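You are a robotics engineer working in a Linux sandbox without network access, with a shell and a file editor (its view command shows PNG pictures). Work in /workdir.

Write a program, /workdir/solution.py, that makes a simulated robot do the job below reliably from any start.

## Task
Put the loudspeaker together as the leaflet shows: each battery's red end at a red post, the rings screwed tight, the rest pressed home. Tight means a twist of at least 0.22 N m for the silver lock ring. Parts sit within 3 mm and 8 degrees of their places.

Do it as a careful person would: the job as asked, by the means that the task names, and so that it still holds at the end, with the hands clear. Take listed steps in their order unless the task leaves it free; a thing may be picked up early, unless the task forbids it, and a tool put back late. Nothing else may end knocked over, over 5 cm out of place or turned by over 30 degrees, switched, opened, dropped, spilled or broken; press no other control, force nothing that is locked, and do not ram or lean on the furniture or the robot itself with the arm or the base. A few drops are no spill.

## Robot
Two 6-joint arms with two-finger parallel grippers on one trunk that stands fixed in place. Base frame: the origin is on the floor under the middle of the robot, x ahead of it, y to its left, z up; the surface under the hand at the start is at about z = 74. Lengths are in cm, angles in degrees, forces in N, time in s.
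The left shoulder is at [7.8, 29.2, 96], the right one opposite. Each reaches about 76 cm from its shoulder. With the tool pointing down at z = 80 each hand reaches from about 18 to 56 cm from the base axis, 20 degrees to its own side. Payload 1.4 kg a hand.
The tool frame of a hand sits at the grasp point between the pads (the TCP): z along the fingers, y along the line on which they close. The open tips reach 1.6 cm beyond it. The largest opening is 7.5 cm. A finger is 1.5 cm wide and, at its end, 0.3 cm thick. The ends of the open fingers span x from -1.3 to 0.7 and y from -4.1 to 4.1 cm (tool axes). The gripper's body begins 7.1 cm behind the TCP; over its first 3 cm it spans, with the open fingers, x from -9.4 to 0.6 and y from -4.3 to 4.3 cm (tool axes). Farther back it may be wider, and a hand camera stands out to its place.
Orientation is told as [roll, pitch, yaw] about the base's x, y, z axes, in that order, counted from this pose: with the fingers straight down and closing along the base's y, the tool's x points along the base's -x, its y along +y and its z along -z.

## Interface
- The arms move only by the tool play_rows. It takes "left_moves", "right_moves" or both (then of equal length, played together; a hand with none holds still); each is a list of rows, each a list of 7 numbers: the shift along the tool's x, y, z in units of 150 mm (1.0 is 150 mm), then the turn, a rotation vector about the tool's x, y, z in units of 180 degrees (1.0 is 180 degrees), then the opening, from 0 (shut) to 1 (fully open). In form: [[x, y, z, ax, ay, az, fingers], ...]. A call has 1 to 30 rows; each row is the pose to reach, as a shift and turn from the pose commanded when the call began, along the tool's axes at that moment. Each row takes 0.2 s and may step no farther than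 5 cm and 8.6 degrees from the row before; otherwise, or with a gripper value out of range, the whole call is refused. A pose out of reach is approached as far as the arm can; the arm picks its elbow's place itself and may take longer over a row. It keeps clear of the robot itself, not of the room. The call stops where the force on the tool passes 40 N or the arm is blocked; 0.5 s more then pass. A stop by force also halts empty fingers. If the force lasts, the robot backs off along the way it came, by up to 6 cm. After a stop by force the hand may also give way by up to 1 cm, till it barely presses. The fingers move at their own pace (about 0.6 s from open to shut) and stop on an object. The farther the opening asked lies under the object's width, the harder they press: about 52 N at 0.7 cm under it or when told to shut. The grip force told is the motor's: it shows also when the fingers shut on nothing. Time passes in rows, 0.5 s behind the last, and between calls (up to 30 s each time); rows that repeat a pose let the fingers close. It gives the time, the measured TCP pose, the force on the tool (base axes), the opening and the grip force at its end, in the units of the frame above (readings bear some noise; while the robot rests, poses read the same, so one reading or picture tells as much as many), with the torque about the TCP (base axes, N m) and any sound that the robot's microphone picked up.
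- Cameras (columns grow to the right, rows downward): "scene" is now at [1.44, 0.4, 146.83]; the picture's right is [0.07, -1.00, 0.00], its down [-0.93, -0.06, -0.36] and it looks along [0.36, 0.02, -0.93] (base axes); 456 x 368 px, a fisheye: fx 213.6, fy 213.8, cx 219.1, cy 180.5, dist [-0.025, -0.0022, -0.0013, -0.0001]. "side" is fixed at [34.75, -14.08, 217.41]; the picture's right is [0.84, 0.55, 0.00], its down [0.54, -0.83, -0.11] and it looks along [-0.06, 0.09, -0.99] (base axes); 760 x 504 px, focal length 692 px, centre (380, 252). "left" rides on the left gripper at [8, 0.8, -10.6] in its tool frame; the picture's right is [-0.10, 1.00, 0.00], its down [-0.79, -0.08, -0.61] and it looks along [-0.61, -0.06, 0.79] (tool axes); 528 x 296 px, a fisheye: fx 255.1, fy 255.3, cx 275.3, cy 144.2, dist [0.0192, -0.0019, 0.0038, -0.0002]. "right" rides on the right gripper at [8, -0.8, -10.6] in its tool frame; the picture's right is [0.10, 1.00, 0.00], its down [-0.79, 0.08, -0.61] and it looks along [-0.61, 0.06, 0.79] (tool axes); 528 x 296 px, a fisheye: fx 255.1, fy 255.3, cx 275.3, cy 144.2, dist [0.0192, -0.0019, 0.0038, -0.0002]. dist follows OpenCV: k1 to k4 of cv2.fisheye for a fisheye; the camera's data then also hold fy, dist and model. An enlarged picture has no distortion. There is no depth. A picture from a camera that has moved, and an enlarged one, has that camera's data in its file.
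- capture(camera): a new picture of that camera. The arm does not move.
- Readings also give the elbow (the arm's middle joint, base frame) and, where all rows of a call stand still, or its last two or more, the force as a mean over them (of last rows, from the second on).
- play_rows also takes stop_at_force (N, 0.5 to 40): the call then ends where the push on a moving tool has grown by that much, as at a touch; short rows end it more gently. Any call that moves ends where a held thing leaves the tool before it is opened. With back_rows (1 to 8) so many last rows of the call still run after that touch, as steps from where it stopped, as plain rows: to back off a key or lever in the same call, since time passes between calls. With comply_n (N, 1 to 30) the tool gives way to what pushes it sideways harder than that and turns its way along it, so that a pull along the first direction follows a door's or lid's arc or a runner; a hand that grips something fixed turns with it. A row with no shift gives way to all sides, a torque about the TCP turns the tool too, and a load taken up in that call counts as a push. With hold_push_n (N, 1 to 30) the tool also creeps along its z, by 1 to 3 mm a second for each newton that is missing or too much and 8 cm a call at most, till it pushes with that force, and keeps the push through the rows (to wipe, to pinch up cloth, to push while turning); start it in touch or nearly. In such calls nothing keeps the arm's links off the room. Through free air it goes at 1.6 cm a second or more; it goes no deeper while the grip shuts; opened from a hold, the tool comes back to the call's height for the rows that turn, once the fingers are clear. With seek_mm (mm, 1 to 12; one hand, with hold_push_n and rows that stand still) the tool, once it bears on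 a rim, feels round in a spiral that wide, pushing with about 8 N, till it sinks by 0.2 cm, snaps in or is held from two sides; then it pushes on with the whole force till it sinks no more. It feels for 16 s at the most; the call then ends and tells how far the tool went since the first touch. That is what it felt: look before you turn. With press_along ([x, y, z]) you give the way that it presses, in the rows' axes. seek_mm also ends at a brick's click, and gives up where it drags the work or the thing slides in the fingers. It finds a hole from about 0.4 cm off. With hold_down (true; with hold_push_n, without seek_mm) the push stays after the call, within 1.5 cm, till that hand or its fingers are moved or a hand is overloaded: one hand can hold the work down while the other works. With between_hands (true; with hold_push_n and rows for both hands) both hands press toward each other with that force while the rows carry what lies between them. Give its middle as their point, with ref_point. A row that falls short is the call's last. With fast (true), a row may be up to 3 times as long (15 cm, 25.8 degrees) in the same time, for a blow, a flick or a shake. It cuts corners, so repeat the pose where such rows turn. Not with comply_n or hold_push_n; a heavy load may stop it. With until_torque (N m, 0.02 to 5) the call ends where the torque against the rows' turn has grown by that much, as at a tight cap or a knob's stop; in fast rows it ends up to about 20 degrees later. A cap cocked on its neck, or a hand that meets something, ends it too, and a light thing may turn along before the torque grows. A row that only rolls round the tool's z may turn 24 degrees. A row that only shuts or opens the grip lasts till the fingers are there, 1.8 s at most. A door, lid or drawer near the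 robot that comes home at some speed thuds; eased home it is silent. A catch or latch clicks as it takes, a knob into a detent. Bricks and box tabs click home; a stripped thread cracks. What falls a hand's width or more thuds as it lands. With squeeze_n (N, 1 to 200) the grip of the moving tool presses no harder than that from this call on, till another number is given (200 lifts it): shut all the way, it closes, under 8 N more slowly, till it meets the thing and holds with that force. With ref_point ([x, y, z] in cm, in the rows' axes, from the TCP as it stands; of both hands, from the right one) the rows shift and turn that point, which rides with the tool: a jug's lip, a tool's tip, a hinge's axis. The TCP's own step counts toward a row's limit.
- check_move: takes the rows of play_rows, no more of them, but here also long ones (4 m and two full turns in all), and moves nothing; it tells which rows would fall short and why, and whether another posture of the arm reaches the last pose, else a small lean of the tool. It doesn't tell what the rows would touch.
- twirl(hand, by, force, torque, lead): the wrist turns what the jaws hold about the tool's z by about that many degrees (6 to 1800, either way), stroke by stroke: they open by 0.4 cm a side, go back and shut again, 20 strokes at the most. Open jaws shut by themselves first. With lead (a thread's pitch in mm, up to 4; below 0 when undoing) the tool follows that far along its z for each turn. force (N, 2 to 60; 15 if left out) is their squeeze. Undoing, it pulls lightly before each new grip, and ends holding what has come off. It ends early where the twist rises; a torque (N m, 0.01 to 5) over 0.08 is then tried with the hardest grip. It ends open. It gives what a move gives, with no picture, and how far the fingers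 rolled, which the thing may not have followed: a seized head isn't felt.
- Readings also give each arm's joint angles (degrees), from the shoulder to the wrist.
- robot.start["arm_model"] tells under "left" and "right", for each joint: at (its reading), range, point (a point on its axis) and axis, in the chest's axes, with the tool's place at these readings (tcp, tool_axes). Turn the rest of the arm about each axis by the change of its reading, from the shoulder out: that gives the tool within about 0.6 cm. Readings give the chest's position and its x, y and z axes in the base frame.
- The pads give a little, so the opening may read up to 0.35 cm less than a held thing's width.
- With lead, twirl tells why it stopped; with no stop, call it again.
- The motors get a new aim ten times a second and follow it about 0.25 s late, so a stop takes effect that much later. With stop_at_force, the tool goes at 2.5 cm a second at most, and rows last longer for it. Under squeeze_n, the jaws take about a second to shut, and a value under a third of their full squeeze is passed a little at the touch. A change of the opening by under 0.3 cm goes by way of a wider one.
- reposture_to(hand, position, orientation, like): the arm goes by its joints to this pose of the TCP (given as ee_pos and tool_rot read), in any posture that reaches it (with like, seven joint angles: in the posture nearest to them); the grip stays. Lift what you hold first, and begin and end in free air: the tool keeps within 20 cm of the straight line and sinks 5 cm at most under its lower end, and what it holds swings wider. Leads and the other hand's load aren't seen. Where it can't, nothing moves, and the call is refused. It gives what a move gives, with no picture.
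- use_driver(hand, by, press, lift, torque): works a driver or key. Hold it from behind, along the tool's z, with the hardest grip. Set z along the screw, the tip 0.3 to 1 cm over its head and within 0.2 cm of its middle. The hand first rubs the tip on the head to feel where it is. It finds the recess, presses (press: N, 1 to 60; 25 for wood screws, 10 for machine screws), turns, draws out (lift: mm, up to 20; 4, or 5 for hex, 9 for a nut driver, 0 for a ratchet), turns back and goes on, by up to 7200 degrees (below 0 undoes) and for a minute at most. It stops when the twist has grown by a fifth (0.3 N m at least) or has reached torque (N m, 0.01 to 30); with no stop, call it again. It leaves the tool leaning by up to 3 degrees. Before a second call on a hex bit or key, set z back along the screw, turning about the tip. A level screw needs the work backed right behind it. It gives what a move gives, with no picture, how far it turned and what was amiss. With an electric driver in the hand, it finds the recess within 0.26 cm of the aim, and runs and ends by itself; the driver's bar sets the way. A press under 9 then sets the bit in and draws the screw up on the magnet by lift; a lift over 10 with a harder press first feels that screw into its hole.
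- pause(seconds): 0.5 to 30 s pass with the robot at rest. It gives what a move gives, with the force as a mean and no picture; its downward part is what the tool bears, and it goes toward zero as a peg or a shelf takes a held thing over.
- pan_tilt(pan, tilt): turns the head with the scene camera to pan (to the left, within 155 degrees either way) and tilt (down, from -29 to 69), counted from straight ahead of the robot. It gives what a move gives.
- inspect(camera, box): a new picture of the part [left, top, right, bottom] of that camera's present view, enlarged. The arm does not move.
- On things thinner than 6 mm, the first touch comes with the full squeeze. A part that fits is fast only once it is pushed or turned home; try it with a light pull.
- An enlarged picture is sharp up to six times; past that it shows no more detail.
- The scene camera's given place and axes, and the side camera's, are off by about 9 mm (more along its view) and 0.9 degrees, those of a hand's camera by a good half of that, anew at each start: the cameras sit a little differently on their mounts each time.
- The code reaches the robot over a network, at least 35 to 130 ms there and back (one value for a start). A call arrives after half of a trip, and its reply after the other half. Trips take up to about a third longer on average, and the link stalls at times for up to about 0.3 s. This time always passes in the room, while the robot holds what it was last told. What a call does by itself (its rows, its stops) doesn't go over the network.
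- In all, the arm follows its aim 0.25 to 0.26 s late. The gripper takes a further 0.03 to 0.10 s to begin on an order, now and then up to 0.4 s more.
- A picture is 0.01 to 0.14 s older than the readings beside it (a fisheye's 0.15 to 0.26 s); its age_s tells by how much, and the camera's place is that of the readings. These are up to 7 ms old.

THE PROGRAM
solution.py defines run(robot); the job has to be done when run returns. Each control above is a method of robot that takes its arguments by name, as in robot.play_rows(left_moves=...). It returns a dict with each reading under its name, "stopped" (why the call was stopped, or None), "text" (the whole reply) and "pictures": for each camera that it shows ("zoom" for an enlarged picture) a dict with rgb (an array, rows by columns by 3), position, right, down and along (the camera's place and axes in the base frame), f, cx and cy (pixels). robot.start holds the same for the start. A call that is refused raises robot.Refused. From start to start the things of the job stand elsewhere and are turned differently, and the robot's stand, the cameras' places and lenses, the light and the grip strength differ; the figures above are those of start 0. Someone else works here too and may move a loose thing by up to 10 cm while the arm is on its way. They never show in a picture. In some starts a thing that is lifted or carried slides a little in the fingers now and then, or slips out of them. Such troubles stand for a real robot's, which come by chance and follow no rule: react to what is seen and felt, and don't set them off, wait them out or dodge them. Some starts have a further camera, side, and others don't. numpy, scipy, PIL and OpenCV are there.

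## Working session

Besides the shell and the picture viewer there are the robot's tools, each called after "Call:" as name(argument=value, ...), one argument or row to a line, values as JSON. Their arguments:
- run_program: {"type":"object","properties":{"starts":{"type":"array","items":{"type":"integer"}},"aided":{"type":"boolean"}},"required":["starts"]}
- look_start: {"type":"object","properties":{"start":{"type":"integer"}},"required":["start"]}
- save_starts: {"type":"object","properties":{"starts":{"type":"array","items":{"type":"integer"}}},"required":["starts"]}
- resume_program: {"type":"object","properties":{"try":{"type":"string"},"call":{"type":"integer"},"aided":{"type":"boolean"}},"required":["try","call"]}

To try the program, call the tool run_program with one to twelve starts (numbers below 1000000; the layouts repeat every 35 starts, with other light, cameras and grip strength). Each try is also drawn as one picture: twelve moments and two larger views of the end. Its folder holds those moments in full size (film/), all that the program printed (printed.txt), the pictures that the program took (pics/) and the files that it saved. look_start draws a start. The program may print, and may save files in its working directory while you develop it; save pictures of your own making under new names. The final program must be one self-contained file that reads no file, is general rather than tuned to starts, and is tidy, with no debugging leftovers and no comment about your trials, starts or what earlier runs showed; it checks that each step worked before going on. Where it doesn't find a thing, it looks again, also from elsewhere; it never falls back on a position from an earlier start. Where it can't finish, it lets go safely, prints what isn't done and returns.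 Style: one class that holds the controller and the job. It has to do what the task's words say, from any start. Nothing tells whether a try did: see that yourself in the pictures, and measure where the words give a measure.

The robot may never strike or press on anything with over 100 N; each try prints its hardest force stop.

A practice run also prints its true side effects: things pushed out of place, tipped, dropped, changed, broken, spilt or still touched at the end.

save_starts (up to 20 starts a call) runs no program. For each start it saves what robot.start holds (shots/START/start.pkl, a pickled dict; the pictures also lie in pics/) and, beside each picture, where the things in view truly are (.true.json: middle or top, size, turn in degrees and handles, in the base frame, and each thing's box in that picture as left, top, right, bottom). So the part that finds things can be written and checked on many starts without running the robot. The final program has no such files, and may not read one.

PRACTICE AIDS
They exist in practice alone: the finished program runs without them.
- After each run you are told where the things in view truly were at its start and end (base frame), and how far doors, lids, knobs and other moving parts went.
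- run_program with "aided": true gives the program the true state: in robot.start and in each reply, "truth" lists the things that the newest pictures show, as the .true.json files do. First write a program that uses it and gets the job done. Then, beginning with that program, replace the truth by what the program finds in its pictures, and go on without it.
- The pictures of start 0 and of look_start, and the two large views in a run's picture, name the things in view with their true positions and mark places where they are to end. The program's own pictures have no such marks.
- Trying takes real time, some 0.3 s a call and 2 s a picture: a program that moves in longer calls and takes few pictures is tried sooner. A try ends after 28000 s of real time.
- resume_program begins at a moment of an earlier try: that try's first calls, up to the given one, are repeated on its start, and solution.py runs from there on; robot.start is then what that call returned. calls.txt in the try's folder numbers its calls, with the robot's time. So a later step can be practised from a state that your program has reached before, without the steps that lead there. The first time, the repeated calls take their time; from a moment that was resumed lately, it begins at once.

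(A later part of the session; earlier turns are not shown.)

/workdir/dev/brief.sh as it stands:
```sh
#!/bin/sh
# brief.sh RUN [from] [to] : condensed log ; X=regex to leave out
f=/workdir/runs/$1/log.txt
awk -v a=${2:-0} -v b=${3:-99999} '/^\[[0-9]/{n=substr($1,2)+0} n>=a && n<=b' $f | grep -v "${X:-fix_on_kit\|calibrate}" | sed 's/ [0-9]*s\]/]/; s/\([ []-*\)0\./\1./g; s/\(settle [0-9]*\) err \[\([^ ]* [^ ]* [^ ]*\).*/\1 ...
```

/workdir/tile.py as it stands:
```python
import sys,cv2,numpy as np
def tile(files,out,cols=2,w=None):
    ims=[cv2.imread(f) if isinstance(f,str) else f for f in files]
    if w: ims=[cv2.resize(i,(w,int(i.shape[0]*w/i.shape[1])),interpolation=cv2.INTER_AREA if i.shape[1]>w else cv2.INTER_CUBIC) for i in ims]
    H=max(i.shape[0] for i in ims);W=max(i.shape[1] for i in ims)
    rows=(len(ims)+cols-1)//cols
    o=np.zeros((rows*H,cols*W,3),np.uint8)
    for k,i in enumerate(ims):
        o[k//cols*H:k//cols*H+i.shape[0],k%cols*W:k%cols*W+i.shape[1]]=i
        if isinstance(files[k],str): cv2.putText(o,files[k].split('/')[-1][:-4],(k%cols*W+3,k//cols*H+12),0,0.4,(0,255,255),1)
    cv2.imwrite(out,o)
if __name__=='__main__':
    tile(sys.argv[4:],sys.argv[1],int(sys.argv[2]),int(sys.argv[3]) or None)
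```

```bash
cd /workdir; ls runs/019_start3 | grep -v "^f[0-9]"; ls runs/019_start3/film; dev/brief.sh 019_start3 122 9999 | grep -v "settle\|bear\|observe\|turn_ring\|fix_in_hand" | cut -c1-160 | head -130
```

```text
calls.txt
film
film.png
joints.txt
log.txt
pics
printed.txt
solution.py
state0.pkl
state1.pkl
state10.pkl
state11.pkl
state12.pkl
state2.pkl
state3.pkl
state4.pkl
state5.pkl
state6.pkl
state7.pkl
state8.pkl
state9.pkl
00_0s.png
01_83s.png
02_144s.png
03_225s.png
04_325s.png
05_505s.png
06_700s.png
07_1032s.png
08_1209s.png
09_1491s.png
10_1776s.png
11_2104s.png
[122] measure_seated X
[122] PRINT Setback: the case is not recognised.
[128] press_plan left 4.1 lean 40 roll 0 yaw -20
[128] press_plan right 5.6 lean 50 roll 0 yaw 30
[131] measure_seated #39 sup .70 m .65/4 battery [.06 .81 5.25] snapped False T [-. -.02 .7] tilt 14 yaw -98.0
[131] press_plan left 14.8 lean 50 roll 15 yaw -91
[131] press_plan right inf lean 60 roll 12 yaw -99
[149]  !! heard: snap
[149]  !! stopped in row 3 (left hand): the arm was blocked (hand on something outside); the commanded pose is now the measured one
[153] measure_seated #42 sup .43 m .42/10 battery [.05 -.22 .2] snapped True T [-. -.02 .] tilt 16 yaw -91.0
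[153] ===== STEP 1 battery real 1024 cpu 158
[153] choose right cost 13.9 w 1.8 final from [-18.4 -15.3 1.] tilt 89 pick lean 1 roll 0 yaw -57 place lean 0 roll 20 yaw -91 cpu 0
[154] renew_command left after inf moved [.01 .32 -1.98 .81 . .]
[159] fix_on_thing #43 sup .88 m .83/5 battery change [.07 -.05 .09 5.02 -1.25 -.68] tilt 88 T [.09 -.01 .03] tilt 0 yaw -56.0
[161] fix_on_thing #44 sup .78 m .78/2 battery change [-.1 -.03 .11 .08 .07 .41] tilt 88 T [.09 -. .04] tilt 0 yaw -56.0
[169] pick right cost 14.4 w 1.8 final from [-18.5 -15.3 .9] tilt 88 pick lean 2 roll 5 yaw -56 place lean 0 roll 20 yaw -91
[198] measure_seated #57 sup .93 m .87/4 battery [.18 .91 1.57] snapped False T [-.1 .03 .7] tilt 29 yaw -89.0
[198] press_plan left inf lean 60 roll 12 yaw -99
[198] press_plan right 4.0 lean 45 roll -6 yaw 74
[211]  !! heard: snap
[215] measure_seated #60 sup .83 m .82/4 battery [.11 .03 1.74] snapped True T [-. .03 .] tilt 43 yaw -88.0
[215] ===== STEP 2 board real 1228 cpu 170
[215] choose right cost 6.6 w .59 final from [-17.8 . 2.8] tilt 0 pick lean 45 roll -0 yaw 14 place lean 45 roll 0 yaw 14 cpu 1
[218] fix_on_thing #61 sup .89 m .88/2 board change [-.13 .28 -.07 -.17 .2 .15] tilt 0 T [.05 -.23 -.1] tilt 0 yaw -90.0
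[220] fix_on_thing #62 sup .87 m .87/2 board change [.09 .03 .02 -.05 .19 -.07] tilt 0 T [.05 -.23 -.09] tilt 0 yaw -90.0
[225] pick right cost 6.6 w .59 final from [-17.9 .2 2.9] tilt 0 pick lean 45 roll 0 yaw 14 place lean 45 roll 0 yaw 14
[245] PRINT Setback: the board does not sit in the fingers as it should.
[250] press_plan left 4.8 lean 45 roll 0 yaw -30
[250] press_plan right 5.4 lean 50 roll 0 yaw 60
[253] measure_seated #75 sup .83 m .83/4 board [.06 -.03 1.] snapped False T [. -. .] tilt 0 yaw -90.0
[253] ===== STEP 3 baffle real 1375 cpu 185
[253] choose right cost 6.6 w 4.73 final from [-9.1 -2.1 1.1] tilt 0 pick lean 36 roll -0 yaw 4 place lean 36 roll 0 yaw -1 cpu 2
[256] fix_on_thing #76 sup .86 m .85/5 baffle change [-.09 -.08 .2 -.21 -.62 -.] tilt 0 T [-.05 .02 -.01] tilt 0 yaw -85.0
[258] fix_on_thing #77 sup .85 m .81/1 baffle change [.05 -.02 .02 -.1 .42 -.05] tilt 0 T [-.05 .02 -.] tilt 0 yaw -85.0
[262] pick right cost 6.6 w 4.73 final from [-9.1 -2.1 1.] tilt 0 pick lean 36 roll -0 yaw 4 place lean 36 roll 0 yaw -1
[282]  !! heard: snap
[286] measure_seated #87 sup .85 m .85/4 baffle [.05 .01 .93] snapped True T [. -.1 -.] tilt 0 yaw -90.0
[286] ===== STEP 4 woofer real 1482 cpu 195
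[286] choose left cost 11.9 w 4.7 final from [-10.3 17.9 1.3] tilt 0 pick lean 42 roll 0 yaw 50 place lean 42 roll 0 yaw -21 cpu 1
[287] renew_command right after 25 moved [. -.05 -.34 .18 -. -.]
[290] fix_on_thing #88 sup .79 m .79/8 woofer change [.48 1.12 -.11 -1.88 .35 .18] tilt 1 T [.34 -.21 .1] tilt 0 yaw -171.0
[292] fix_on_thing #89 sup .71 m .69/8 woofer change [-.26 .02 .25 .19 -.57 -.16] tilt 0 T [.32 -.2 .11] tilt 0 yaw -171.0
[297] pick left cost 11.9 w 4.7 final from [-10.6 18.1 1.2] tilt 0 pick lean 42 roll -0 yaw -29 place lean 42 roll 0 yaw -21
[313] measure_seated #98 sup .72 m .72/4 woofer [.05 -.02 .07] snapped False T [. -. .] tilt 0 yaw -163.0
[313] ===== STEP 5 woofer real 1597 cpu 217
[313] choose right cost 9.9 w 4.7 final from [-2.1 -26.2 1.3] tilt 1 pick lean 35 roll -0 yaw -41 place lean 36 roll 0 yaw 19 cpu 0
[317] fix_on_thing #99 sup .83 m .83/15 woofer change [-.06 -.14 .12 .39 -1.57 .25] tilt 0 T [.06 .06 .02] tilt 0 yaw -169.0
[319] fix_on_thing #100 sup .75 m .75/8 woofer change [.02 -.06 .02 -.15 -.02 -.09] tilt 0 T [.06 .06 .02] tilt 0 yaw -169.0
[325] pick right cost 10.1 w 4.7 final from [-2.1 -26.3 1.3] tilt 0 pick lean 36 roll -0 yaw -31 place lean 36 roll 0 yaw 19
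[337] measure_seated #109 sup .81 m .78/4 woofer [.19 .03 .3] snapped False T [-.1 . .] tilt 0 yaw -123.0
[337] ===== STEP 6 ring real 1666 cpu 229
[337] choose left cost 6.0 w 5.6 final from [-11.2 30.5 .8] tilt 22 pick lean 20 roll 1 yaw 92 place lean 42 roll 0 yaw -21 cpu 1
[341] fix_on_thing #110 sup .65 m .65/27 ring change [-.32 1.27 .2 .7 -.13 2.66] tilt 22 T [.87 -.27 .03] tilt 22 yaw 163.0
[343] fix_on_thing #111 sup .64 m .62/8 ring change [-.05 -.24 .22 .58 .15 -.15] tilt 22 T [.86 -.27 .05] tilt 22 yaw 163.0
[348] pick left cost 6.3 w 5.6 final from [-12.2 30.8 .7] tilt 22 pick lean 21 roll -6 yaw 70 place lean 42 roll 0 yaw -21
[374] measure_seated #125 sup .67 m .66/10 ring [.02 .25 .25] snapped False T [. -. .35] tilt 0 yaw 72.0
[374] screw_plan left 7.5 n 11 lean 48 roll 0 yaw 16 .. lean 48 roll 0 yaw -64
[374] screw_plan right 11.1 n 7 lean 54 roll 0 yaw 56 .. lean 54 roll 0 yaw 8
[440] tighten True wanted .43
[443] measure_seated #129 sup .62 m .61/10 ring [.06 -.19 1.21] snapped True T [. -. -.05] tilt 0 yaw 56.0
[443] ===== STEP 7 ring real 2284 cpu 290
[443] choose right cost 32.4 w 5.6 STOPOVER from [8.3 -25.1 .9] tilt 23 pick lean 43 roll -3 yaw -10 place lean 40 roll 0 yaw -0 cpu 15
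[444] renew_command left after 64 moved [.05 -.32 -.4 .2 .02 -.]
[447] fix_on_thing #130 sup .72 m .72/26 ring change [-.09 .09 .64 1.42 -4.76 -.32] tilt 19 T [-.02 -.06 .1] tilt 17 yaw -77.0
[449] fix_on_thing #131 sup .81 m .79/2 ring change [-.14 -.28 .03 -.42 -.22 -.09] tilt 19 T [-.04 -.03 .1] tilt 17 yaw -77.0
[459] pick right cost 15.9 w 5.6 final from [8.7 -25.2 .5] tilt 19 pick lean 41 roll -0 yaw -1 place lean 60 roll 0 yaw -1
[482] measure_seated #142 sup .82 m .80/4 ring [.07 .29 1.27] snapped False T [-. . .35] tilt 0 yaw -76.0
[482] screw_plan left 14.1 n 5 lean 54 roll 0 yaw -16 .. lean 54 roll 0 yaw -48
[482] screw_plan right 6.5 n 11 lean 42 roll 0 yaw 64 .. lean 42 roll 0 yaw -16
[549] tighten True wanted .54
[552] measure_seated #146 sup .76 m .76/8 ring [.06 -.08 .06] snapped True T [-. . -.05] tilt 0 yaw -93.0
[552] ===== STEP 8 grille real 2868 cpu 323
[552] choose left cost 16.7 w 4.7 final from [-20.6 28.6 .3] tilt 25 pick lean 22 roll -16 yaw 102 place lean 42 roll 0 yaw -31 cpu 1
[556] fix_on_thing #147 sup .68 m .65/29 grille change [-.71 1.01 .27 -.67 -3.53 1.8] tilt 21 T [.7 -.32 .19] tilt 23 yaw 124.0
[558] fix_on_thing #148 sup .67 m .67/8 grille change [-.02 .01 .06 -.13 -.2 -.03] tilt 21 T [.7 -.33 .2] tilt 23 yaw 124.0
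[564] pick left cost 17.4 w 4.7 final from [-21.5 29. .1] tilt 21 pick lean 26 roll -14 yaw 101 place lean 42 roll 0 yaw -31
[584] measure_seated #159 sup .62 m .62/10 grille [.02 .01 .19] snapped False T [. -. .17] tilt 0 yaw -5.0
[584] press_plan left 2.3 lean 40 roll 0 yaw -20
[584] press_plan right 6.4 lean 55 roll 0 yaw 30
[588]  !! heard: snap
[594] measure_seated #162 sup .61 m .61/10 grille [.07 -.09 .42] snapped True T [.1 -. .07] tilt 0 yaw -5.0
[594] ===== STEP 9 grille real 3096 cpu 366
[594] choose right cost 15.3 w 4.7 final from [-22.5 -28.2 .6] tilt 28 pick lean 14 roll -18 yaw 100 place lean 36 roll 0 yaw 19 cpu 0
[597] fix_on_thing #163 sup .67 m .66/24 grille change [.53 .06 .52 2.92 -22.89 7.79] tilt 17 T [-.03 -.13 .02] tilt 18 yaw -41.0
[599] fix_on_thing #164 sup .65 m .63/8 grille change [.14 -.1 .02 .55 -.47 -.24] tilt 18 T [-.03 -.12 .03] tilt 18 yaw -41.0
[605] pick right cost 17.7 w 4.7 final from [-22.4 -28.5 .1] tilt 18 pick lean 47 roll -13 yaw 60 place lean 36 roll 0 yaw 19
[616]  !! heard: snap
[621] measure_seated #173 sup .68 m .67/10 grille [.13 -. .29] snapped True T [-. . .07] tilt 0 yaw -81.0
[621] ===== STEP 10 tweeter real 3203 cpu 378
[621] choose right cost 16.5 w 2.3 final from [-23.7 -9.6 -.1] tilt 1 pick lean 47 roll -0 yaw -10 place lean 48 roll 0 yaw 59 cpu 1
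[624] fix_on_thing #174 sup .79 m .79/20 tweeter change [.07 .22 -.26 -.01 -.66 -.11] tilt 0 T [.09 -.12 -.12] tilt 0 yaw -154.0
[626] fix_on_thing #175 sup .76 m .69/1 tweeter change [. -.1 .05 .2 .15 .19] tilt 0 T [.08 -.1 -.12] tilt 0 yaw -154.0
[632] pick right cost 16.6 w 2.3 final from [-23.8 -9.5 -.1] tilt 0 pick lean 48 roll -0 yaw -10 place lean 48 roll 0 yaw 59
[653] measure_seated #186 sup .87 m .84/4 tweeter [.07 .61 .27] snapped False T [-. .05 .55] tilt 0 yaw -95.0
[653] press_plan left 6.8 lean 55 roll 0 yaw 10
[653] press_plan right 3.9 lean 50 roll 0 yaw 30
[665]  !! stopped in row 3 (right hand): the arm was blocked (hand on something outside); the commanded pose is now the measured one
[669] measure_seated #189 sup .91 m .88/4 tweeter [.01 .41 4.21] snapped False T [.1 .05 .35] tilt 4 yaw -95.0
[669] press_plan left 6.8 lean 55 roll 0 yaw 10
[669] press_plan right 3.9 lean 50 roll 0 yaw 30
[679]  !! stopped in row 3 (right hand): the arm was blocked (hand on something outside); the commanded pose is now the measured one
[683] measure_seated #192 sup .91 m .89/4 tweeter [.02 .42 3.05] snapped False T [.1 .05 .35] tilt 3 yaw -95.0
[683] PRINT Setback: the tweeter does not sit right.
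[687] renew_command right after inf moved [-.07 -.42 .15 -.04 .11 -.]
[688] press_plan left 6.8 lean 45 roll 6 yaw -54
[688] press_plan right 7.3 lean 50 roll -5 yaw 64
[692] measure_seated #194 sup .90 m .88/4 tweeter [.04 .47 2.61] snapped False T [.1 .05 .35] tilt 3 yaw -95.0
[692] press_plan left 4.8 lean 55 roll 0 yaw 10
[692] press_plan right 7.8 lean 55 roll 0 yaw 60
[702]  !! heard: snap
[702]  !! stopped in row 3 (left hand): the arm was blocked (hand on something outside); the commanded pose is now the measured one
[706] measure_seated #197 sup .88 m .88/4 tweeter [.04 -.07 .49] snapped True T [-. .05 .05] tilt 0 yaw -95.0
[706] ===== STEP 11 tweeter real 3533 cpu 411
[706] choose left cost 22.6 w 2.3 final from [10.5 28.1 -.1] tilt 0 pick lean 54 roll -0 yaw 11 place lean 54 roll 0 yaw -51 cpu 0
[707] renew_command left after inf moved [-.07 .08 -.99 .72 .01 -.]
[709] fix_on_thing #198 sup .78 m .78/14 tweeter change [-.21 -.11 .23 .63 -.74 .64] tilt 0 T [-.19 -.04 -.07] tilt 0 yaw -159.0
[711] fix_on_thing #199 sup .25 m .10/1 X
[711] pick X
[711] PRINT Setback: the tweeter is not where it was.
[719] search_bench missing ['tube'] WRONG tweeter [4.5 9. 1.1] d 8.1 tilt 78/0
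[719] survey tweeter [array([4.5, 9. , 1.1])] cpu 35
[719] choose X
[719] PRINT Setback: the tweeter cannot be gripped as it lies.
[723] search_bench missing ['tube'] WRONG tweeter [4.7 5.9 1.1] d 6.2 tilt 70/0
[723] survey tweeter [array([4.7, 5.9, 1.1])] cpu 33
[723] choose X
[723] PRINT Setback: the tweeter cannot be gripped as it lies.
[727] search_bench missing ['tube'] 
[727] survey tweeter [array([10.5, 28.1, -.1])] cpu 32
[727] choose left cost 26.6 w 2.3 final from [10.5 28.1 -.1] tilt 0 pick lean 54 roll -0 yaw 11 place lean 54 roll 0 yaw -51 cpu 2
```

```bash
cd /workdir; python3 tile.py v.png 3 500 runs/019_start3/f010.jpg runs/019_start3/f011.jpg shots/3/pics/000_scene.png
```

```text
(no output)
```

View /workdir/v.png

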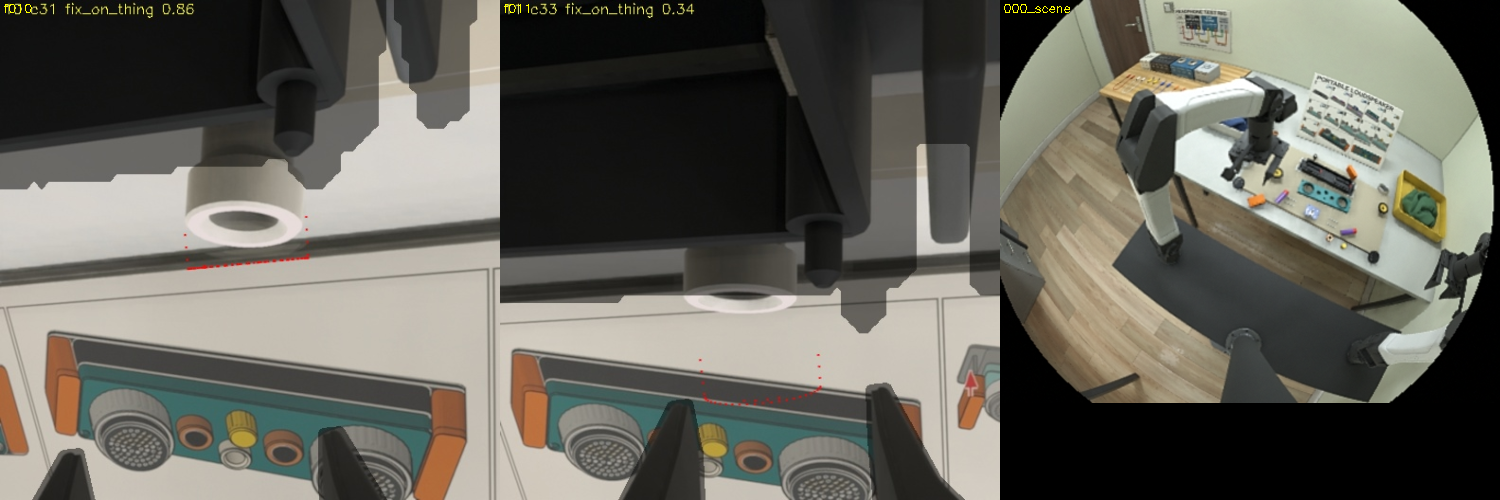

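```bash
cd /workdir; tail -1 runs/018_*/log.txt runs/019_*/log.txt | grep -v "^$" | paste - - | cut -c1-100; dev/brief.sh 019_start3 727 9999 | grep -v "settle\|bear\|observe\|turn_ring\|fix_in_hand" | cut -c1-160 | head -50; dev/brief.sh 019_start3 653 669;  dev/brief.sh 019_start3 225 246
```

```text
[727] search_bench missing ['tube'] 
[727] survey tweeter [array([10.5, 28.1, -.1])] cpu 32
[727] choose left cost 26.6 w 2.3 final from [10.5 28.1 -.1] tilt 0 pick lean 54 roll -0 yaw 11 place lean 54 roll 0 yaw -51 cpu 2
[729] fix_on_thing #200 sup .78 m .78/14 tweeter change [-.14 .11 .17 .07 -.72 .17] tilt 0 T [-.14 -.13 -.06] tilt 0 yaw -159.0
[731] fix_on_thing #201 sup .75 m .72/2 tweeter change [-.18 -.34 .24 .01 .06 -.01] tilt 0 T [-.19 -.11 -.06] tilt 0 yaw -159.0
[743] pick left cost 27.7 w 2.3 final from [10.7 28.1 -.1] tilt 0 pick lean 54 roll -0 yaw 20 place lean 54 roll 0 yaw -51
[760]  !! stopped in row 3 (left hand): the arm was blocked; the commanded pose is now the measured one
[766] measure_seated #210 sup .78 m .77/4 tweeter [.06 .34 1.61] snapped False T [. .05 .45] tilt 1 yaw 140.0
[766] press_plan left 4.3 lean 50 roll 0 yaw -30
[766] press_plan right 6.8 lean 55 roll 0 yaw -10
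[776]  !! heard: snap
[776]  !! stopped in row 3 (left hand): the arm was blocked (hand on something outside); the commanded pose is now the measured one
[780] measure_seated #213 sup .82 m .82/4 tweeter [.04 -.07 1.39] snapped True T [. .05 .05] tilt 1 yaw 140.0
[780] ===== STEP 12 tube real 4146 cpu 556
[789] search_bench missing [] WRONG tube [4.8 6.5 1.1] d 2.4 tilt 1/0
[789] survey tube [array([4.8, 6.5, 1.1])] cpu 31
[789] choose X
[789] PRINT Setback: the tube cannot be gripped as it lies.
[793] search_bench missing [] WRONG tube [4.7 9. 1.] d 2.4 tilt 78/0
[793] survey tube [array([4.7, 9. , 1.])] cpu 30
[793] choose X
[793] PRINT Setback: the tube cannot be gripped as it lies.
[797] search_bench missing [] WRONG tube [4.8 6.5 1.1] d 2.4 tilt 1/0
[797] survey tube [array([4.8, 6.5, 1.1])] cpu 30
[797] choose X
[797] PRINT Setback: the tube cannot be gripped as it lies.
[801] search_bench missing [] WRONG tube [4.8 6.5 1.1] d 2.4 tilt 1/0
[801] survey tube [array([4.8, 6.5, 1.1])] cpu 24
[801] choose X
[801] PRINT Setback: the tube cannot be gripped as it lies.
[805] search_bench missing [] WRONG tube [4.9 8.8 1.] d 2.1 tilt 87/0
[805] survey tube [array([4.9, 8.8, 1.])] cpu 26
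[805] choose X
[805] PRINT Setback: the tube cannot be gripped as it lies.
[809] search_bench missing [] WRONG tube [4.8 6.5 1.1] d 2.4 tilt 1/0
[809] survey tube [array([4.8, 6.5, 1.1])] cpu 30
[809] choose X
[809] PRINT Setback: the tube cannot be gripped as it lies.
[813] search_bench missing [] WRONG tube [4.8 6.5 1.1] d 2.4 tilt 1/0
[813] survey tube [array([4.8, 6.5, 1.1])] cpu 29
[813] choose X
[813] PRINT Setback: the tube cannot be gripped as it lies.
[817] search_bench missing [] WRONG tube [4.8 6.5 1.1] d 2.4 tilt 1/0
[817] survey tube [array([4.8, 6.5, 1.1])] cpu 28
[817] choose X
[817] PRINT Setback: the tube cannot be gripped as it lies.
[821] search_bench missing [] WRONG tube [4.8 6.5 1.1] d 2.4 tilt 1/0
[821] survey tube [array([4.8, 6.5, 1.1])] cpu 29
[821] choose X
[821] PRINT Setback: the tube cannot be gripped as it lies.
[653] measure_seated #186 sup .87 m .84/4 tweeter [.07 .61 .27] snapped False T [-. .05 .55] tilt 0 yaw -95.0
[653] press_plan left 6.8 lean 55 roll 0 yaw 10
[653] press_plan right 3.9 lean 50 roll 0 yaw 30
[658] settle 1 .06 -.01 .11
[660] bear 0N h .86 off [.16 -.04] F [2. -. 2.]
[661] bear 2N h .73 off [.05 -.02] F [2. 1. 5.]
[662] bear 2N h .72 off [.06 -.02] F [. . 5.]
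[663] bear 4N h .69 off [.07 -.01] F [2. . 7.]
[664] bear 7N h .52 off [.08 .01] F [-6. -4. 10.]
[665]  !! stopped in row 3 (right hand): the arm was blocked (hand on something outside); the commanded pose is now the measured one
[665] bear X
[669] measure_seated #189 sup .91 m .88/4 tweeter [.01 .41 4.21] snapped False T [.1 .05 .35] tilt 4 yaw -95.0
[669] press_plan left 6.8 lean 55 roll 0 yaw 10
[669] press_plan right 3.9 lean 50 roll 0 yaw 30
[225] fix_in_hand #63 sup .80 m .80/1 board w .44 change [-.09 -.03 -.01 1.15 .49 1.48]
[225] pick right cost 6.6 w .59 final from [-17.9 .2 2.9] tilt 0 pick lean 45 roll 0 yaw 14 place lean 45 roll 0 yaw 14
[227] observe #65 sup .92 m .92/1 OFF [-.32 .2 1.71 -.13 .71 .78] T [-.4 .2 1.7] tilt 1 yaw -89.0
[229] settle 2 -.04 -.05 -.13
[230] observe #67 sup .90 m .90/1 OFF [.23 .16 1.59 -.13 -.49 .04] T [. -. 1.3] tilt 0 yaw -90.0
[230] settle 0 .02 .02 .01
[231] observe #69 sup .94 m .93/1 OFF [.07 .07 1.35 -.38 -.54 .13] T [. -. 1.3] tilt 0 yaw -90.0
[235] settle 4 .03 -.01 .08
[236] observe #71 sup .88 m .88/1 OFF [.32 .1 1.71 -.19 -.84 -.02] T [.2 .1 1.7] tilt 1 yaw -90.0
[238] bear 0N h .36 off [.09 -.05] F [3. 2. .]
[239] bear 0N h .33 off [.11 .03] F [2. 2. 2.]
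[240] bear 2N h -.06 off [-.03 -.06] F [-4. -1. 5.]
[241] bear 2N h -.08 off [-.06 -.01] F [-2. -. 6.]
[242] bear 4N h -.09 off [-.08 -.06] F [-3. -1. 8.]
[245] fix_in_hand #72 sup .35 m .35/5 X
[245] observe #73 sup .36 m .36/1 X
[245] PRINT Setback: the board does not sit in the fingers as it should.tail: option used in invalid context -- 1
```

```bash
cd /workdir; python3 tile.py v.png 3 500 runs/019_start3/f198.jpg runs/019_start3/f199.jpg runs/019_start3/f187.jpg runs/019_start3/f189.jpg  runs/019_start3/f072.jpg runs/019_start3/f073.jpg
```

```text
(no output)
```

View /workdir/v.png

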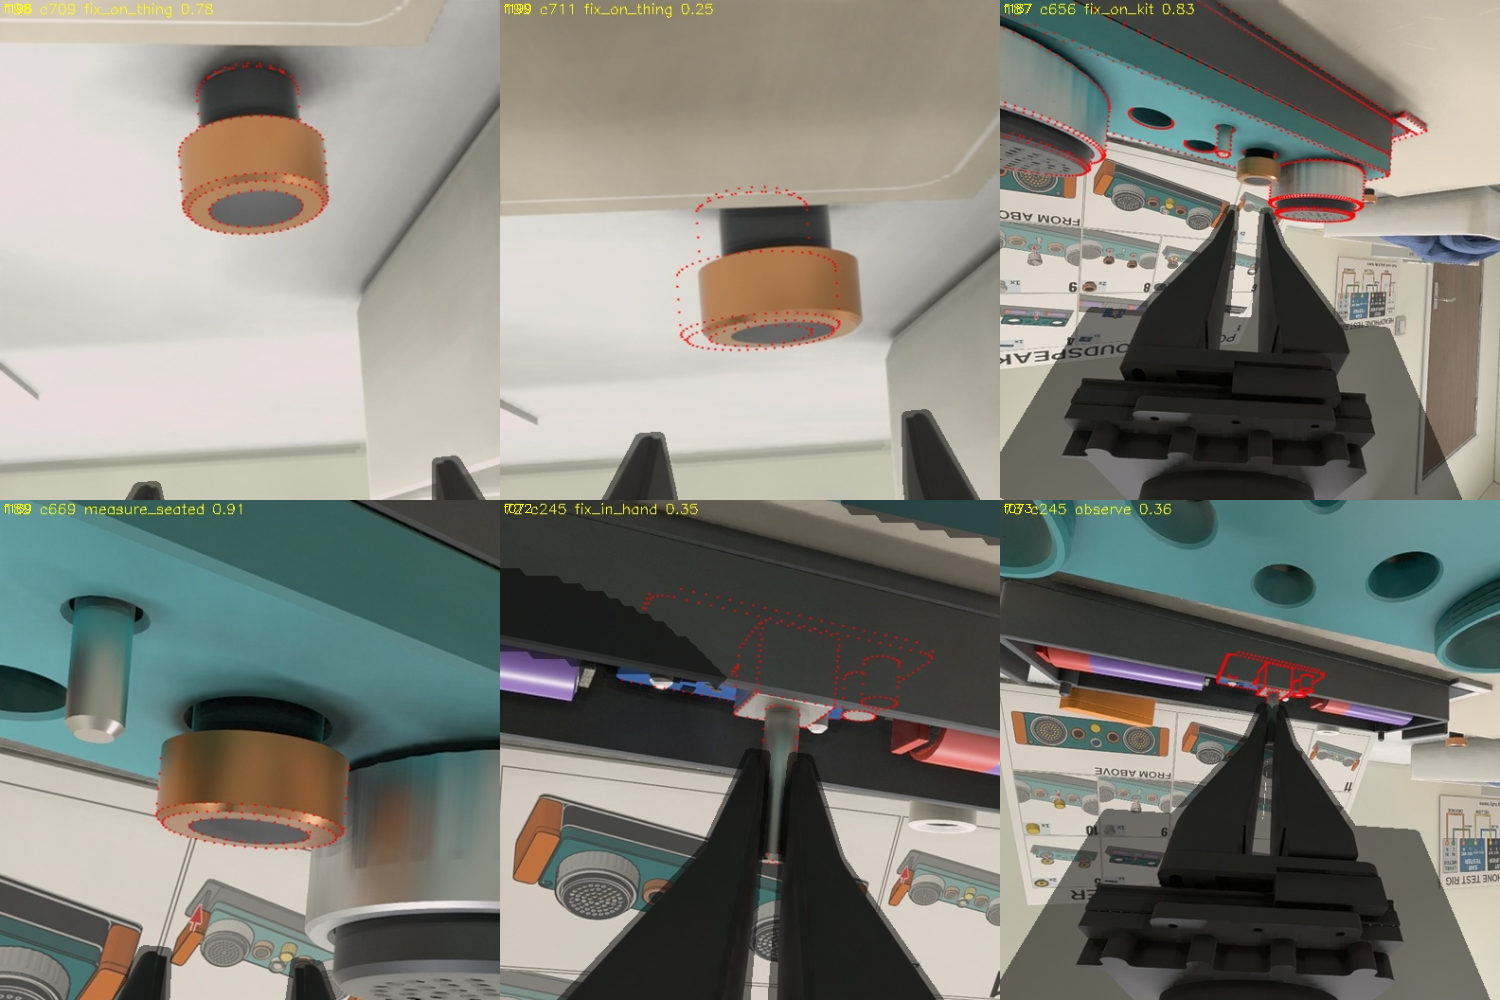

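```bash
cd /workdir; for d in runs/018_* runs/019_*; do echo $d $(tail -n1 $d/log.txt); done; dev/brief.sh 019_start12 0 9999 | grep -v "settle\|bear\|observe\|turn_ring\|fix_in_hand\|press_plan\|screw_plan\|renew" | cut -c1-160 | head -22;  dev/brief.sh 019_start12 660 690
```

```text
runs/018_start0 [70 164s] END real 249 cpu 52
runs/018_start9 [70 164s] END real 230 cpu 48
runs/019_start10 [1221 2298s] END real 5322 cpu 595
runs/019_start12 [912 2599s] END real 5710 cpu 1494
runs/019_start14 [1234 2461s] END real 5703 cpu 808
runs/019_start15 [706 1296s] END real 2811 cpu 282
runs/019_start17 [869 1661s] END real 4093 cpu 523
runs/019_start18 [1018 1835s] END real 4385 cpu 434
runs/019_start19 [1014 1945s] END real 4459 cpu 492
runs/019_start2 [884 1825s] END real 4288 cpu 594
runs/019_start3 [841 1710s] END real 5022 cpu 954
runs/019_start4 [1229 2506s] END real 5701 cpu 829
runs/019_start6 [754 1504s] END real 3535 cpu 420
runs/019_start7 [1064 2130s] END real 5129 cpu 723
[8] find_case #1 sup .83 m .82/4 [48.06 4.69 75.1] yaw -.1 gains [1.08 1.05 1.13]
[11] search_bench missing [] WRONG grille [-22.4 26.4 1.] d .8 tilt 25/24
[29] ===== STEP 0 battery real 485 cpu 81
[29] choose left cost 27.4 w 2.0 STOPOVER ROUGH from [-25.5 -8.6 -.2] tilt 90 pick lean 38 roll -10 yaw -135 place False cpu 55
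[32] fix_on_thing #10 sup .80 m .79/14 battery change [-.22 .25 .1 -.33 -1.8 -.24] tilt 89 T [.13 .11 -.01] tilt 0 yaw -143.0
[34] fix_on_thing #11 sup .71 m .71/8 battery change [.07 -.03 -.06 -.08 .2 -.2] tilt 89 T [.12 .09 -.01] tilt 0 yaw -143.0
[42] pick left cost 30.4 w 2.0 STOPOVER ROUGH from [-25.5 -8.7 -.2] tilt 89 pick lean 40 roll -10 yaw -134 place False
[58] fix_on_thing #13 sup .82 m .80/13 battery change [-.55 .56 .03 -4.1 -1.54 -3.39] tilt 89 T [-.01 .19 -.04] tilt 0 yaw -85.0
[58] put_down done at [-16. -15.5 1.2] tilt 103 lean 46 roll -1 yaw -86
[58] choose left cost 23.2 w 2.0 STOPOVER ROUGH from [-24.1 7.4 -.2] tilt 91 pick lean 5 roll -24 yaw -82 place False cpu 43
[61] fix_on_thing #14 sup .45 m .39/24 X
[61] pick X
[61] PRINT Setback: the battery is not where it was.
[68] search_bench missing [] WRONG grille [-22.4 26.4 1.] d .8 tilt 25/24
[68] survey battery [array([-15.6, -18.9, .9]), array([-24.1, 4.4, -.2])] cpu 2
[68] choose right cost 24.7 w 1.8 final from [-24.1 4.4 -.2] tilt 90 pick lean 29 roll 10 yaw 124 place lean 30 roll 0 yaw 90 cpu 43
[70] fix_on_thing #15 sup .80 m .68/6 battery change [-.67 .15 .32 .37 -1.6 1.02] tilt 91 T [.42 -.37 -.07] tilt 58 yaw -57.0
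[72] fix_on_thing #16 sup .75 m .75/2 battery change [-.12 -.03 -.05 .3 .14 -.1] tilt 91 T [.42 -.37 -.08] tilt 58 yaw -57.0
[81] pick right cost 26.0 w 1.8 final from [-24.5 4.8 -.1] tilt 91 pick lean 37 roll -0 yaw 123 place lean 36 roll 0 yaw 90
[109] measure_seated #27 sup .73 m .71/4 battery [.06 .54 1.06] snapped False T [-.1 -.01 .6] tilt 65 yaw -90.0
[123]  !! heard: snap
[127] measure_seated #30 sup .33 m .32/4 battery [.04 .01 1.17] snapped True T [. -.01 .] tilt 48 yaw -90.0
[660] bear 4N h .38 off [-.04 .04] F [-3. 1. 7.]
[661] bear 7N h .33 off [-.06 .01] F [-2. 1. 10.]
[662]  !! heard: snap
[662] bear 10N h -.04 off [-.06 .02] F [. -1. 14.]
[667] measure_seated #175 sup .87 m .86/4 tweeter [.05 .07 .19] snapped True T [-. .05 .05] tilt 0 yaw 176.0
[667] ===== STEP 11 tweeter real 3366 cpu 514
[667] choose left cost 10.2 w 2.3 final from [-21. -29.8 .9] tilt 5 pick lean 31 roll -1 yaw -100 place lean 36 roll 0 yaw -110 cpu 1
[670] fix_on_thing #176 sup .91 m .91/20 tweeter change [-.38 -.06 -.17 -.39 -6.6 .25] tilt 1 T [.19 .19 -.33] tilt 0 yaw -100.0
[672] fix_on_thing #177 sup .87 m .86/2 tweeter change [.12 .18 -.11 .22 .11 .23] tilt 1 T [.17 .18 -.34] tilt 0 yaw -100.0
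[673] settle 1 .32 -.19 .32
[676] settle 2 -.12 .02 .06
[677]  !! heard: thud, thud
[678] pick X
[678] PRINT Setback: the grip on the tweeter missed.
[686] search_bench missing ['tweeter'] 
[686] search_bench missing ['tweeter'] 
```

```bash
cd /workdir; ls runs/019_start12/film runs/019_start12/pics | head -30; grep -n "^67[3-8] \|^ *67[3-8]" runs/019_start12/calls.txt | cut -c1-400; grep "^67[3-8] " runs/019_start12/joints.txt | cut -c1-300; cat runs/019_start12/printed.txt | head -20; python3 tile.py v.png 2 600 runs/019_start12/f176.jpg runs/019_start12/f177.jpg
```

```text
runs/019_start12/film:
00_0s.png
01_59s.png
02_147s.png
03_268s.png
04_413s.png
05_595s.png
06_919s.png
07_1256s.png
08_1556s.png
09_1847s.png
10_2285s.png
11_2605s.png

runs/019_start12/pics:
000_left.json
000_left.png
000_right.json
000_right.png
000_scene.json
000_scene.png
000_side.json
000_side.png
008_scene.json
008_scene.png
009_zoom.json
009_zoom.png
010_zoom.json
010_zoom.png
011_zoom.json
673:673 1458.8 s play_rows
674:674 1460.6 s play_rows
675:675 1462.4 s play_rows
676:676 1463.6 s play_rows
677:677 1465.8 s play_rows
678:678 1467.1 s play_rows
673 l stroke 3 from [-67.56  64.68 -44.71 -48.2  -19.79 -37.1 ] first [-0.78 -3.37 -0.09 -2.2  -0.01  0.07] aim [ 0.42  1.82 -0.09  0.08 -0.01  0.07] got [ 0.36  0.01  0.21 -1.2   0.09  0.  ] F [0. 1. 3.]
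674 l drive 6 from [-67.2  64.7 -44.5 -49.4 -19.7 -37.1] first [-0.23  2.02  0.99 -1.16 -0.62 -0.54] aim [-0.34  3.52  1.86 -2.71 -0.9  -0.92] got [-0.28  2.2   1.8  -2.1  -0.09 -0.3 ] F [-3.  7.  2.]
675 l stroke 3 from [-67.49  66.9  -42.7  -51.5  -19.8  -37.4 ] first [-0.01 -4.09 -0.17 -1.71 -1.56  0.07] aim [-0.01  0.96 -0.17  0.56  0.68  0.07] got [-0.01 -0.35 -0.12 -0.15  0.1  -0.01] F [-2.  7.  2.]
676 l stroke 3 from [-67.5   66.55 -42.82 -51.65 -19.69 -37.41] first [ 1.31 -0.06 -0.17 -1.82 -2.74  0.07] aim [ 0.2  -0.06 -0.17  0.45 -0.59  0.07] got [ 0.12 -0.05 -0.27  0.16 -0.6   0.01] F [-2.  4. -0.]
```

View /workdir/v.png

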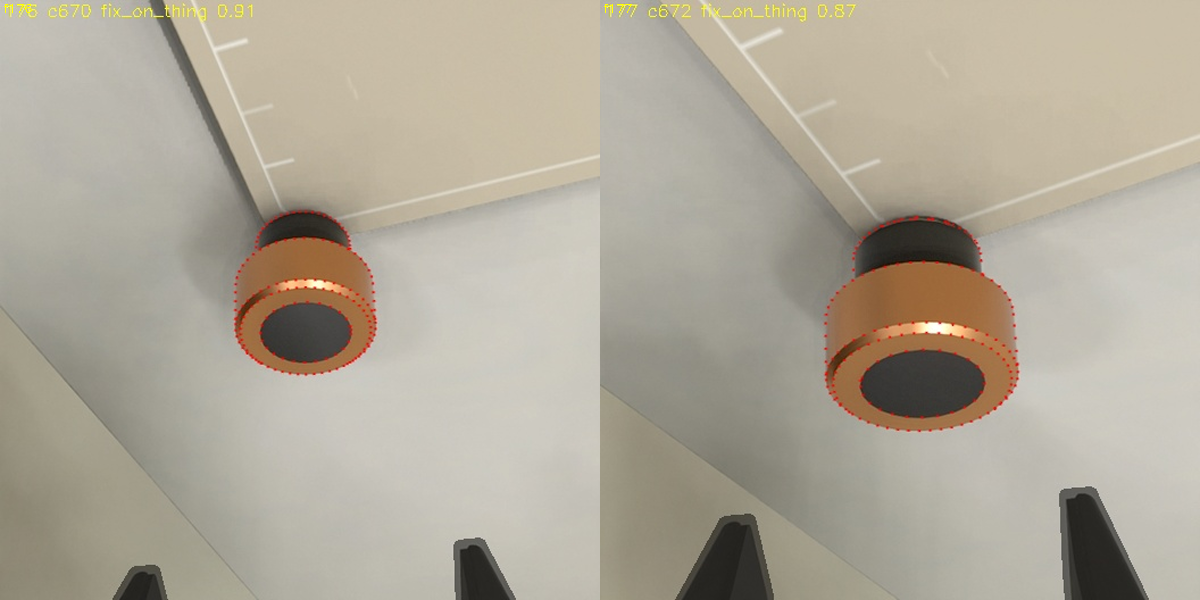

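```bash
cd /workdir; dev/brief.sh 019_start4 0 9999 | grep -v "settle\|bear\|observe\|turn_ring\|fix_in_hand\|press_plan\|screw_plan\|renew" | cut -c1-170 | awk '{n=substr($1,2)+0} n<75 || n>780' | head -90
```

```text
[8] find_case #1 sup .86 m .86/4 [57.33 -.01 75.1] yaw -.1 gains [.95 .95 .96]
[11] search_bench missing [] 
[31] fix_on_thing #10 sup .96 m .96/5 bumper change [-.28 .25 .32 -73.47 -3.98 163.83] tilt 165 T [-.39 -. .04] tilt 15 yaw -117.0
[33] fix_on_thing #11 sup .98 m .96/2 bumper change [.12 .38 -.1 -.39 .13 -.06] tilt 165 T [-.39 -.03 .05] tilt 15 yaw -117.0
[45] pick X
[45] PRINT Setback: the grip on the bumper missed.
[53] search_bench missing [] 
[53] survey bumper [array([2. , 24.7, 1.6]), array([10.9, -13.6, -.2])] cpu 5
[53] ===== STEP 0 battery real 614 cpu 112
[53] choose left cost 11.9 w 1.8 final from [-26. 16.8 -.2] tilt 89 pick lean -1 roll 0 yaw -90 place lean -0 roll -10 yaw 90 cpu 2
[55] fix_on_thing #12 sup .86 m .85/6 battery change [-.05 -.07 .23 .19 -1.8 .93] tilt 91 T [.07 -.04 .05] tilt 0 yaw 90.0
[57] fix_on_thing #13 sup .87 m .87/2 battery change [-.05 .02 .08 -.05 -.4 -.3] tilt 91 T [.06 -.03 .07] tilt 0 yaw 90.0
[62] pick left cost 11.8 w 1.8 final from [-26.1 16.8 -.3] tilt 91 pick lean 1 roll -0 yaw -90 place lean -0 roll -10 yaw 90
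[812] measure_seated #222 sup .64 m .63/10 tube [.04 -.06 1.57] snapped False T [. .1 .12] tilt 0 yaw 141.0
[817]  !! heard: snap
[821] measure_seated #225 sup .65 m .65/10 tube [. .01 2.] snapped True T [. .1 .02] tilt 0 yaw 141.0
[821] ===== STEP 13 knob real 3922 cpu 452
[821] choose left cost 5.4 w 1.76 final from [-25.8 -9. -.4] tilt 0 pick lean 30 roll 0 yaw -70 place lean 30 roll 0 yaw -30 cpu 1
[823] fix_on_thing #226 sup .80 m .80/20 knob change [-.27 -.24 -.05 .58 -.13 -.51] tilt 0 T [.05 .12 -.13] tilt 0 yaw -30.0
[825] fix_on_thing #227 sup .79 m .77/1 knob change [-.07 .12 -.05 .19 .08 -.07] tilt 1 T [.04 .11 -.14] tilt 0 yaw -30.0
[831] pick left cost 5.4 w 1.76 final from [-25.8 -9.1 -.3] tilt 1 pick lean 30 roll -1 yaw -60 place lean 30 roll 0 yaw -30
[847]  !! heard: snap
[852] measure_seated #238 sup .77 m .76/4 knob [.03 -.09 .42] snapped True T [. .1 -.07] tilt 0 yaw .0
[852] ===== STEP 14 bumper real 4038 cpu 465
[852] choose left cost 9.6 w 5.8 final from [2. 24.7 1.6] tilt 1 pick lean 37 roll -1 yaw 29 place lean 36 roll 0 yaw -90 cpu 1
[855] fix_on_thing #239 sup .98 m .96/5 bumper change [-.01 .12 .29 -1.16 .82 .23] tilt 0 T [-.05 -.07 .09] tilt 0 yaw -150.0
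[857] fix_on_thing #240 sup .97 m .95/1 bumper change [.08 -.14 -.08 .09 .2 .09] tilt 0 T [-.05 -.04 .08] tilt 0 yaw -150.0
[863] pick left cost 9.5 w 5.8 final from [2. 24.7 1.5] tilt 0 pick lean 36 roll 0 yaw 30 place lean 36 roll 0 yaw -90
[1007]  !! heard: snap
[1012] measure_seated #284 sup .94 m .94/4 bumper [.03 -.03 .58] snapped True T [. -.02 .] tilt 0 yaw 90.0
[1012] ===== STEP 15 bumper real 4552 cpu 486
[1012] choose right cost 42.6 w 3.2 STOPOVER from [10.9 -13.6 -.2] tilt 91 pick lean 46 roll -1 yaw 29 place lean 48 roll 0 yaw 30 cpu 41
[1016] fix_on_thing #285 sup .94 m .93/5 bumper change [.1 -.32 .27 122.11 -.91 -132.23] tilt 89 T [-.17 .2 .12] tilt 90 yaw 121.0
[1016] pick None
[1016] choose right cost 18.9 w 3.8 STOPOVER ROUGH from [11.2 -13.8 -.4] tilt 89 pick lean 45 roll 0 yaw 20 place False cpu 8
[1018] fix_on_thing #286 sup .79 m .79/16 bumper change [-.05 .25 -.14 .67 .01 -.29] tilt 88 T [-.16 .17 .11] tilt 90 yaw 121.0
[1020] fix_on_thing #287 sup .40 m .39/7 X
[1020] pick X
[1020] PRINT Setback: the bumper is not where it was.
[1028] search_bench missing [] 
[1028] survey bumper [array([10.9, -13.6, -.2])] cpu 15
[1028] choose right cost 46.0 w 3.2 STOPOVER from [10.9 -13.6 -.2] tilt 91 pick lean 46 roll -1 yaw 29 place lean 48 roll 0 yaw 30 cpu 39
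[1030] fix_on_thing #288 sup .87 m .86/15 bumper change [.09 -.32 .24 122.81 -1.33 -129.28] tilt 91 T [-.15 .2 .11] tilt 90 yaw 121.0
[1030] pick None
[1030] choose right cost 22.3 w 3.2 STOPOVER ROUGH from [11.2 -13.8 -.4] tilt 91 pick lean 45 roll -0 yaw 30 place False cpu 10
[1032] fix_on_thing #289 sup .93 m .92/16 bumper change [-.18 -.14 .08 .4 -.2 -.33] tilt 90 T [-.18 .2 .1] tilt 90 yaw 121.0
[1034] fix_on_thing #290 sup .77 m .60/1 bumper change [-.22 -. -.02 .11 -.45 -.37] tilt 90 T [-.22 .18 .05] tilt 90 yaw 121.0
[1044] pick right cost 22.3 w 3.2 STOPOVER ROUGH from [11.2 -13.8 -.3] tilt 90 pick lean 45 roll -1 yaw 30 place False
[1056] fix_on_thing #292 sup .98 m .98/5 bumper change [.17 .04 .1 .55 .17 -.2] tilt 90 T [.11 -.04 .05] tilt 90 yaw 96.0
[1056] put_down done at [-11.3 -18.4 .8] tilt 90 lean 47 roll -1 yaw -1
[1056] choose right cost 17.7 w 5.8 final from [-11.3 -20.1 .8] tilt 90 pick lean -36 roll -0 yaw -90 place lean 54 roll 0 yaw 90 cpu 0
[1058] fix_on_thing #293 sup .95 m .95/5 bumper change [-.18 .19 -.24 -.28 -.1 .17] tilt 90 T [.09 -.01 .04] tilt 90 yaw 96.0
[1060] fix_on_thing #294 sup .97 m .89/1 bumper change [.1 -.07 .17 -.08 -.03 -.33] tilt 90 T [.12 -.08 .07] tilt 90 yaw 96.0
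[1067] pick right cost 17.7 w 5.8 final from [-11.3 -20. .7] tilt 90 pick lean -36 roll 0 yaw -90 place lean 54 roll 0 yaw 90
[1094]  !! heard: snap
[1095]  !! heard: pop
[1100] measure_seated #305 sup .97 m .97/4 bumper [.03 -.01 .92] snapped False T [-.1 .02 .] tilt 0 yaw 90.0
[1102]  !! stopped in row 30 (right hand): the held thing left the tool; the commanded pose is now the measured one
[1102] PRINT Setback: the arm was stopped.
[1110] measure_seated #307 sup .17 m .17/4 X
[1110] PRINT Setback: the bumper is not in its place.
[1117] search_bench missing [] WRONG bumper [.3 -12.5 2.8] d .1 tilt 19/90
[1117] survey bumper [array([.3, -12.5, 2.8])] cpu 4
[1117] choose right cost 16.8 w 1.6 final from [.3 -12.5 2.8] tilt 19 pick lean 24 roll -7 yaw 22 place lean 42 roll 0 yaw -0 cpu 0
[1119] fix_on_thing #308 sup .53 m .49/39 bumper change [.07 -.21 -.18 -19.61 -23.84 -10.18] tilt 6 T [.01 .13 -.26] tilt 90 yaw 90.0
[1121] fix_on_thing #309 sup .13 m .13/2 X
[1121] pick X
[1121] PRINT Setback: the bumper is not where it was.
[1129] search_bench missing [] WRONG bumper [.3 -12.5 2.8] d .1 tilt 19/90
[1129] survey bumper [array([.3, -12.5, 2.8])] cpu 13
[1129] choose right cost 18.7 w 1.6 final from [.3 -12.5 2.8] tilt 19 pick lean 24 roll -7 yaw 22 place lean 42 roll 0 yaw -0 cpu 0
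[1131] fix_on_thing #310 sup .52 m .48/39 bumper change [-.01 -.22 -.17 -19.35 -22.73 -9.77] tilt 5 T [-.05 .11 -.29] tilt 90 yaw 90.0
[1134] fix_on_thing #311 sup .13 m .13/2 X
[1134] pick X
[1134] PRINT Setback: the bumper is not where it was.
[1142] search_bench missing ['bumper'] 
[1142] search_bench missing ['bumper'] 
[1156] survey bumper [array([56.4, -38. , -7.5])] cpu 43
[1156] choose X
[1156] PRINT Setback: the bumper cannot be gripped as it lies.
[1164] search_bench missing ['bumper'] 
[1164] search_bench missing ['bumper'] 
[1182] survey bumper [] cpu 55
[1182] choose X
[1182] PRINT Setback: no bumper is in sight.
[1189] search_bench missing [] WRONG bumper [.3 -12.5 2.8] d .1 tilt 19/90
[1189] survey bumper [array([.3, -12.5, 2.8])] cpu 3
[1189] choose right cost 19.7 w 1.6 final from [.3 -12.5 2.8] tilt 19 pick lean 24 roll -7 yaw 22 place lean 42 roll 0 yaw -0 cpu 0
[1191] fix_on_thing #312 sup .46 m .46/39 bumper change [.06 -.22 -.14 -19.39 -23.67 -10.11] tilt 6 T [-. .14 -.24] tilt 90 yaw 90.0
[1193] fix_on_thing #313 sup .14 m .13/2 X
```

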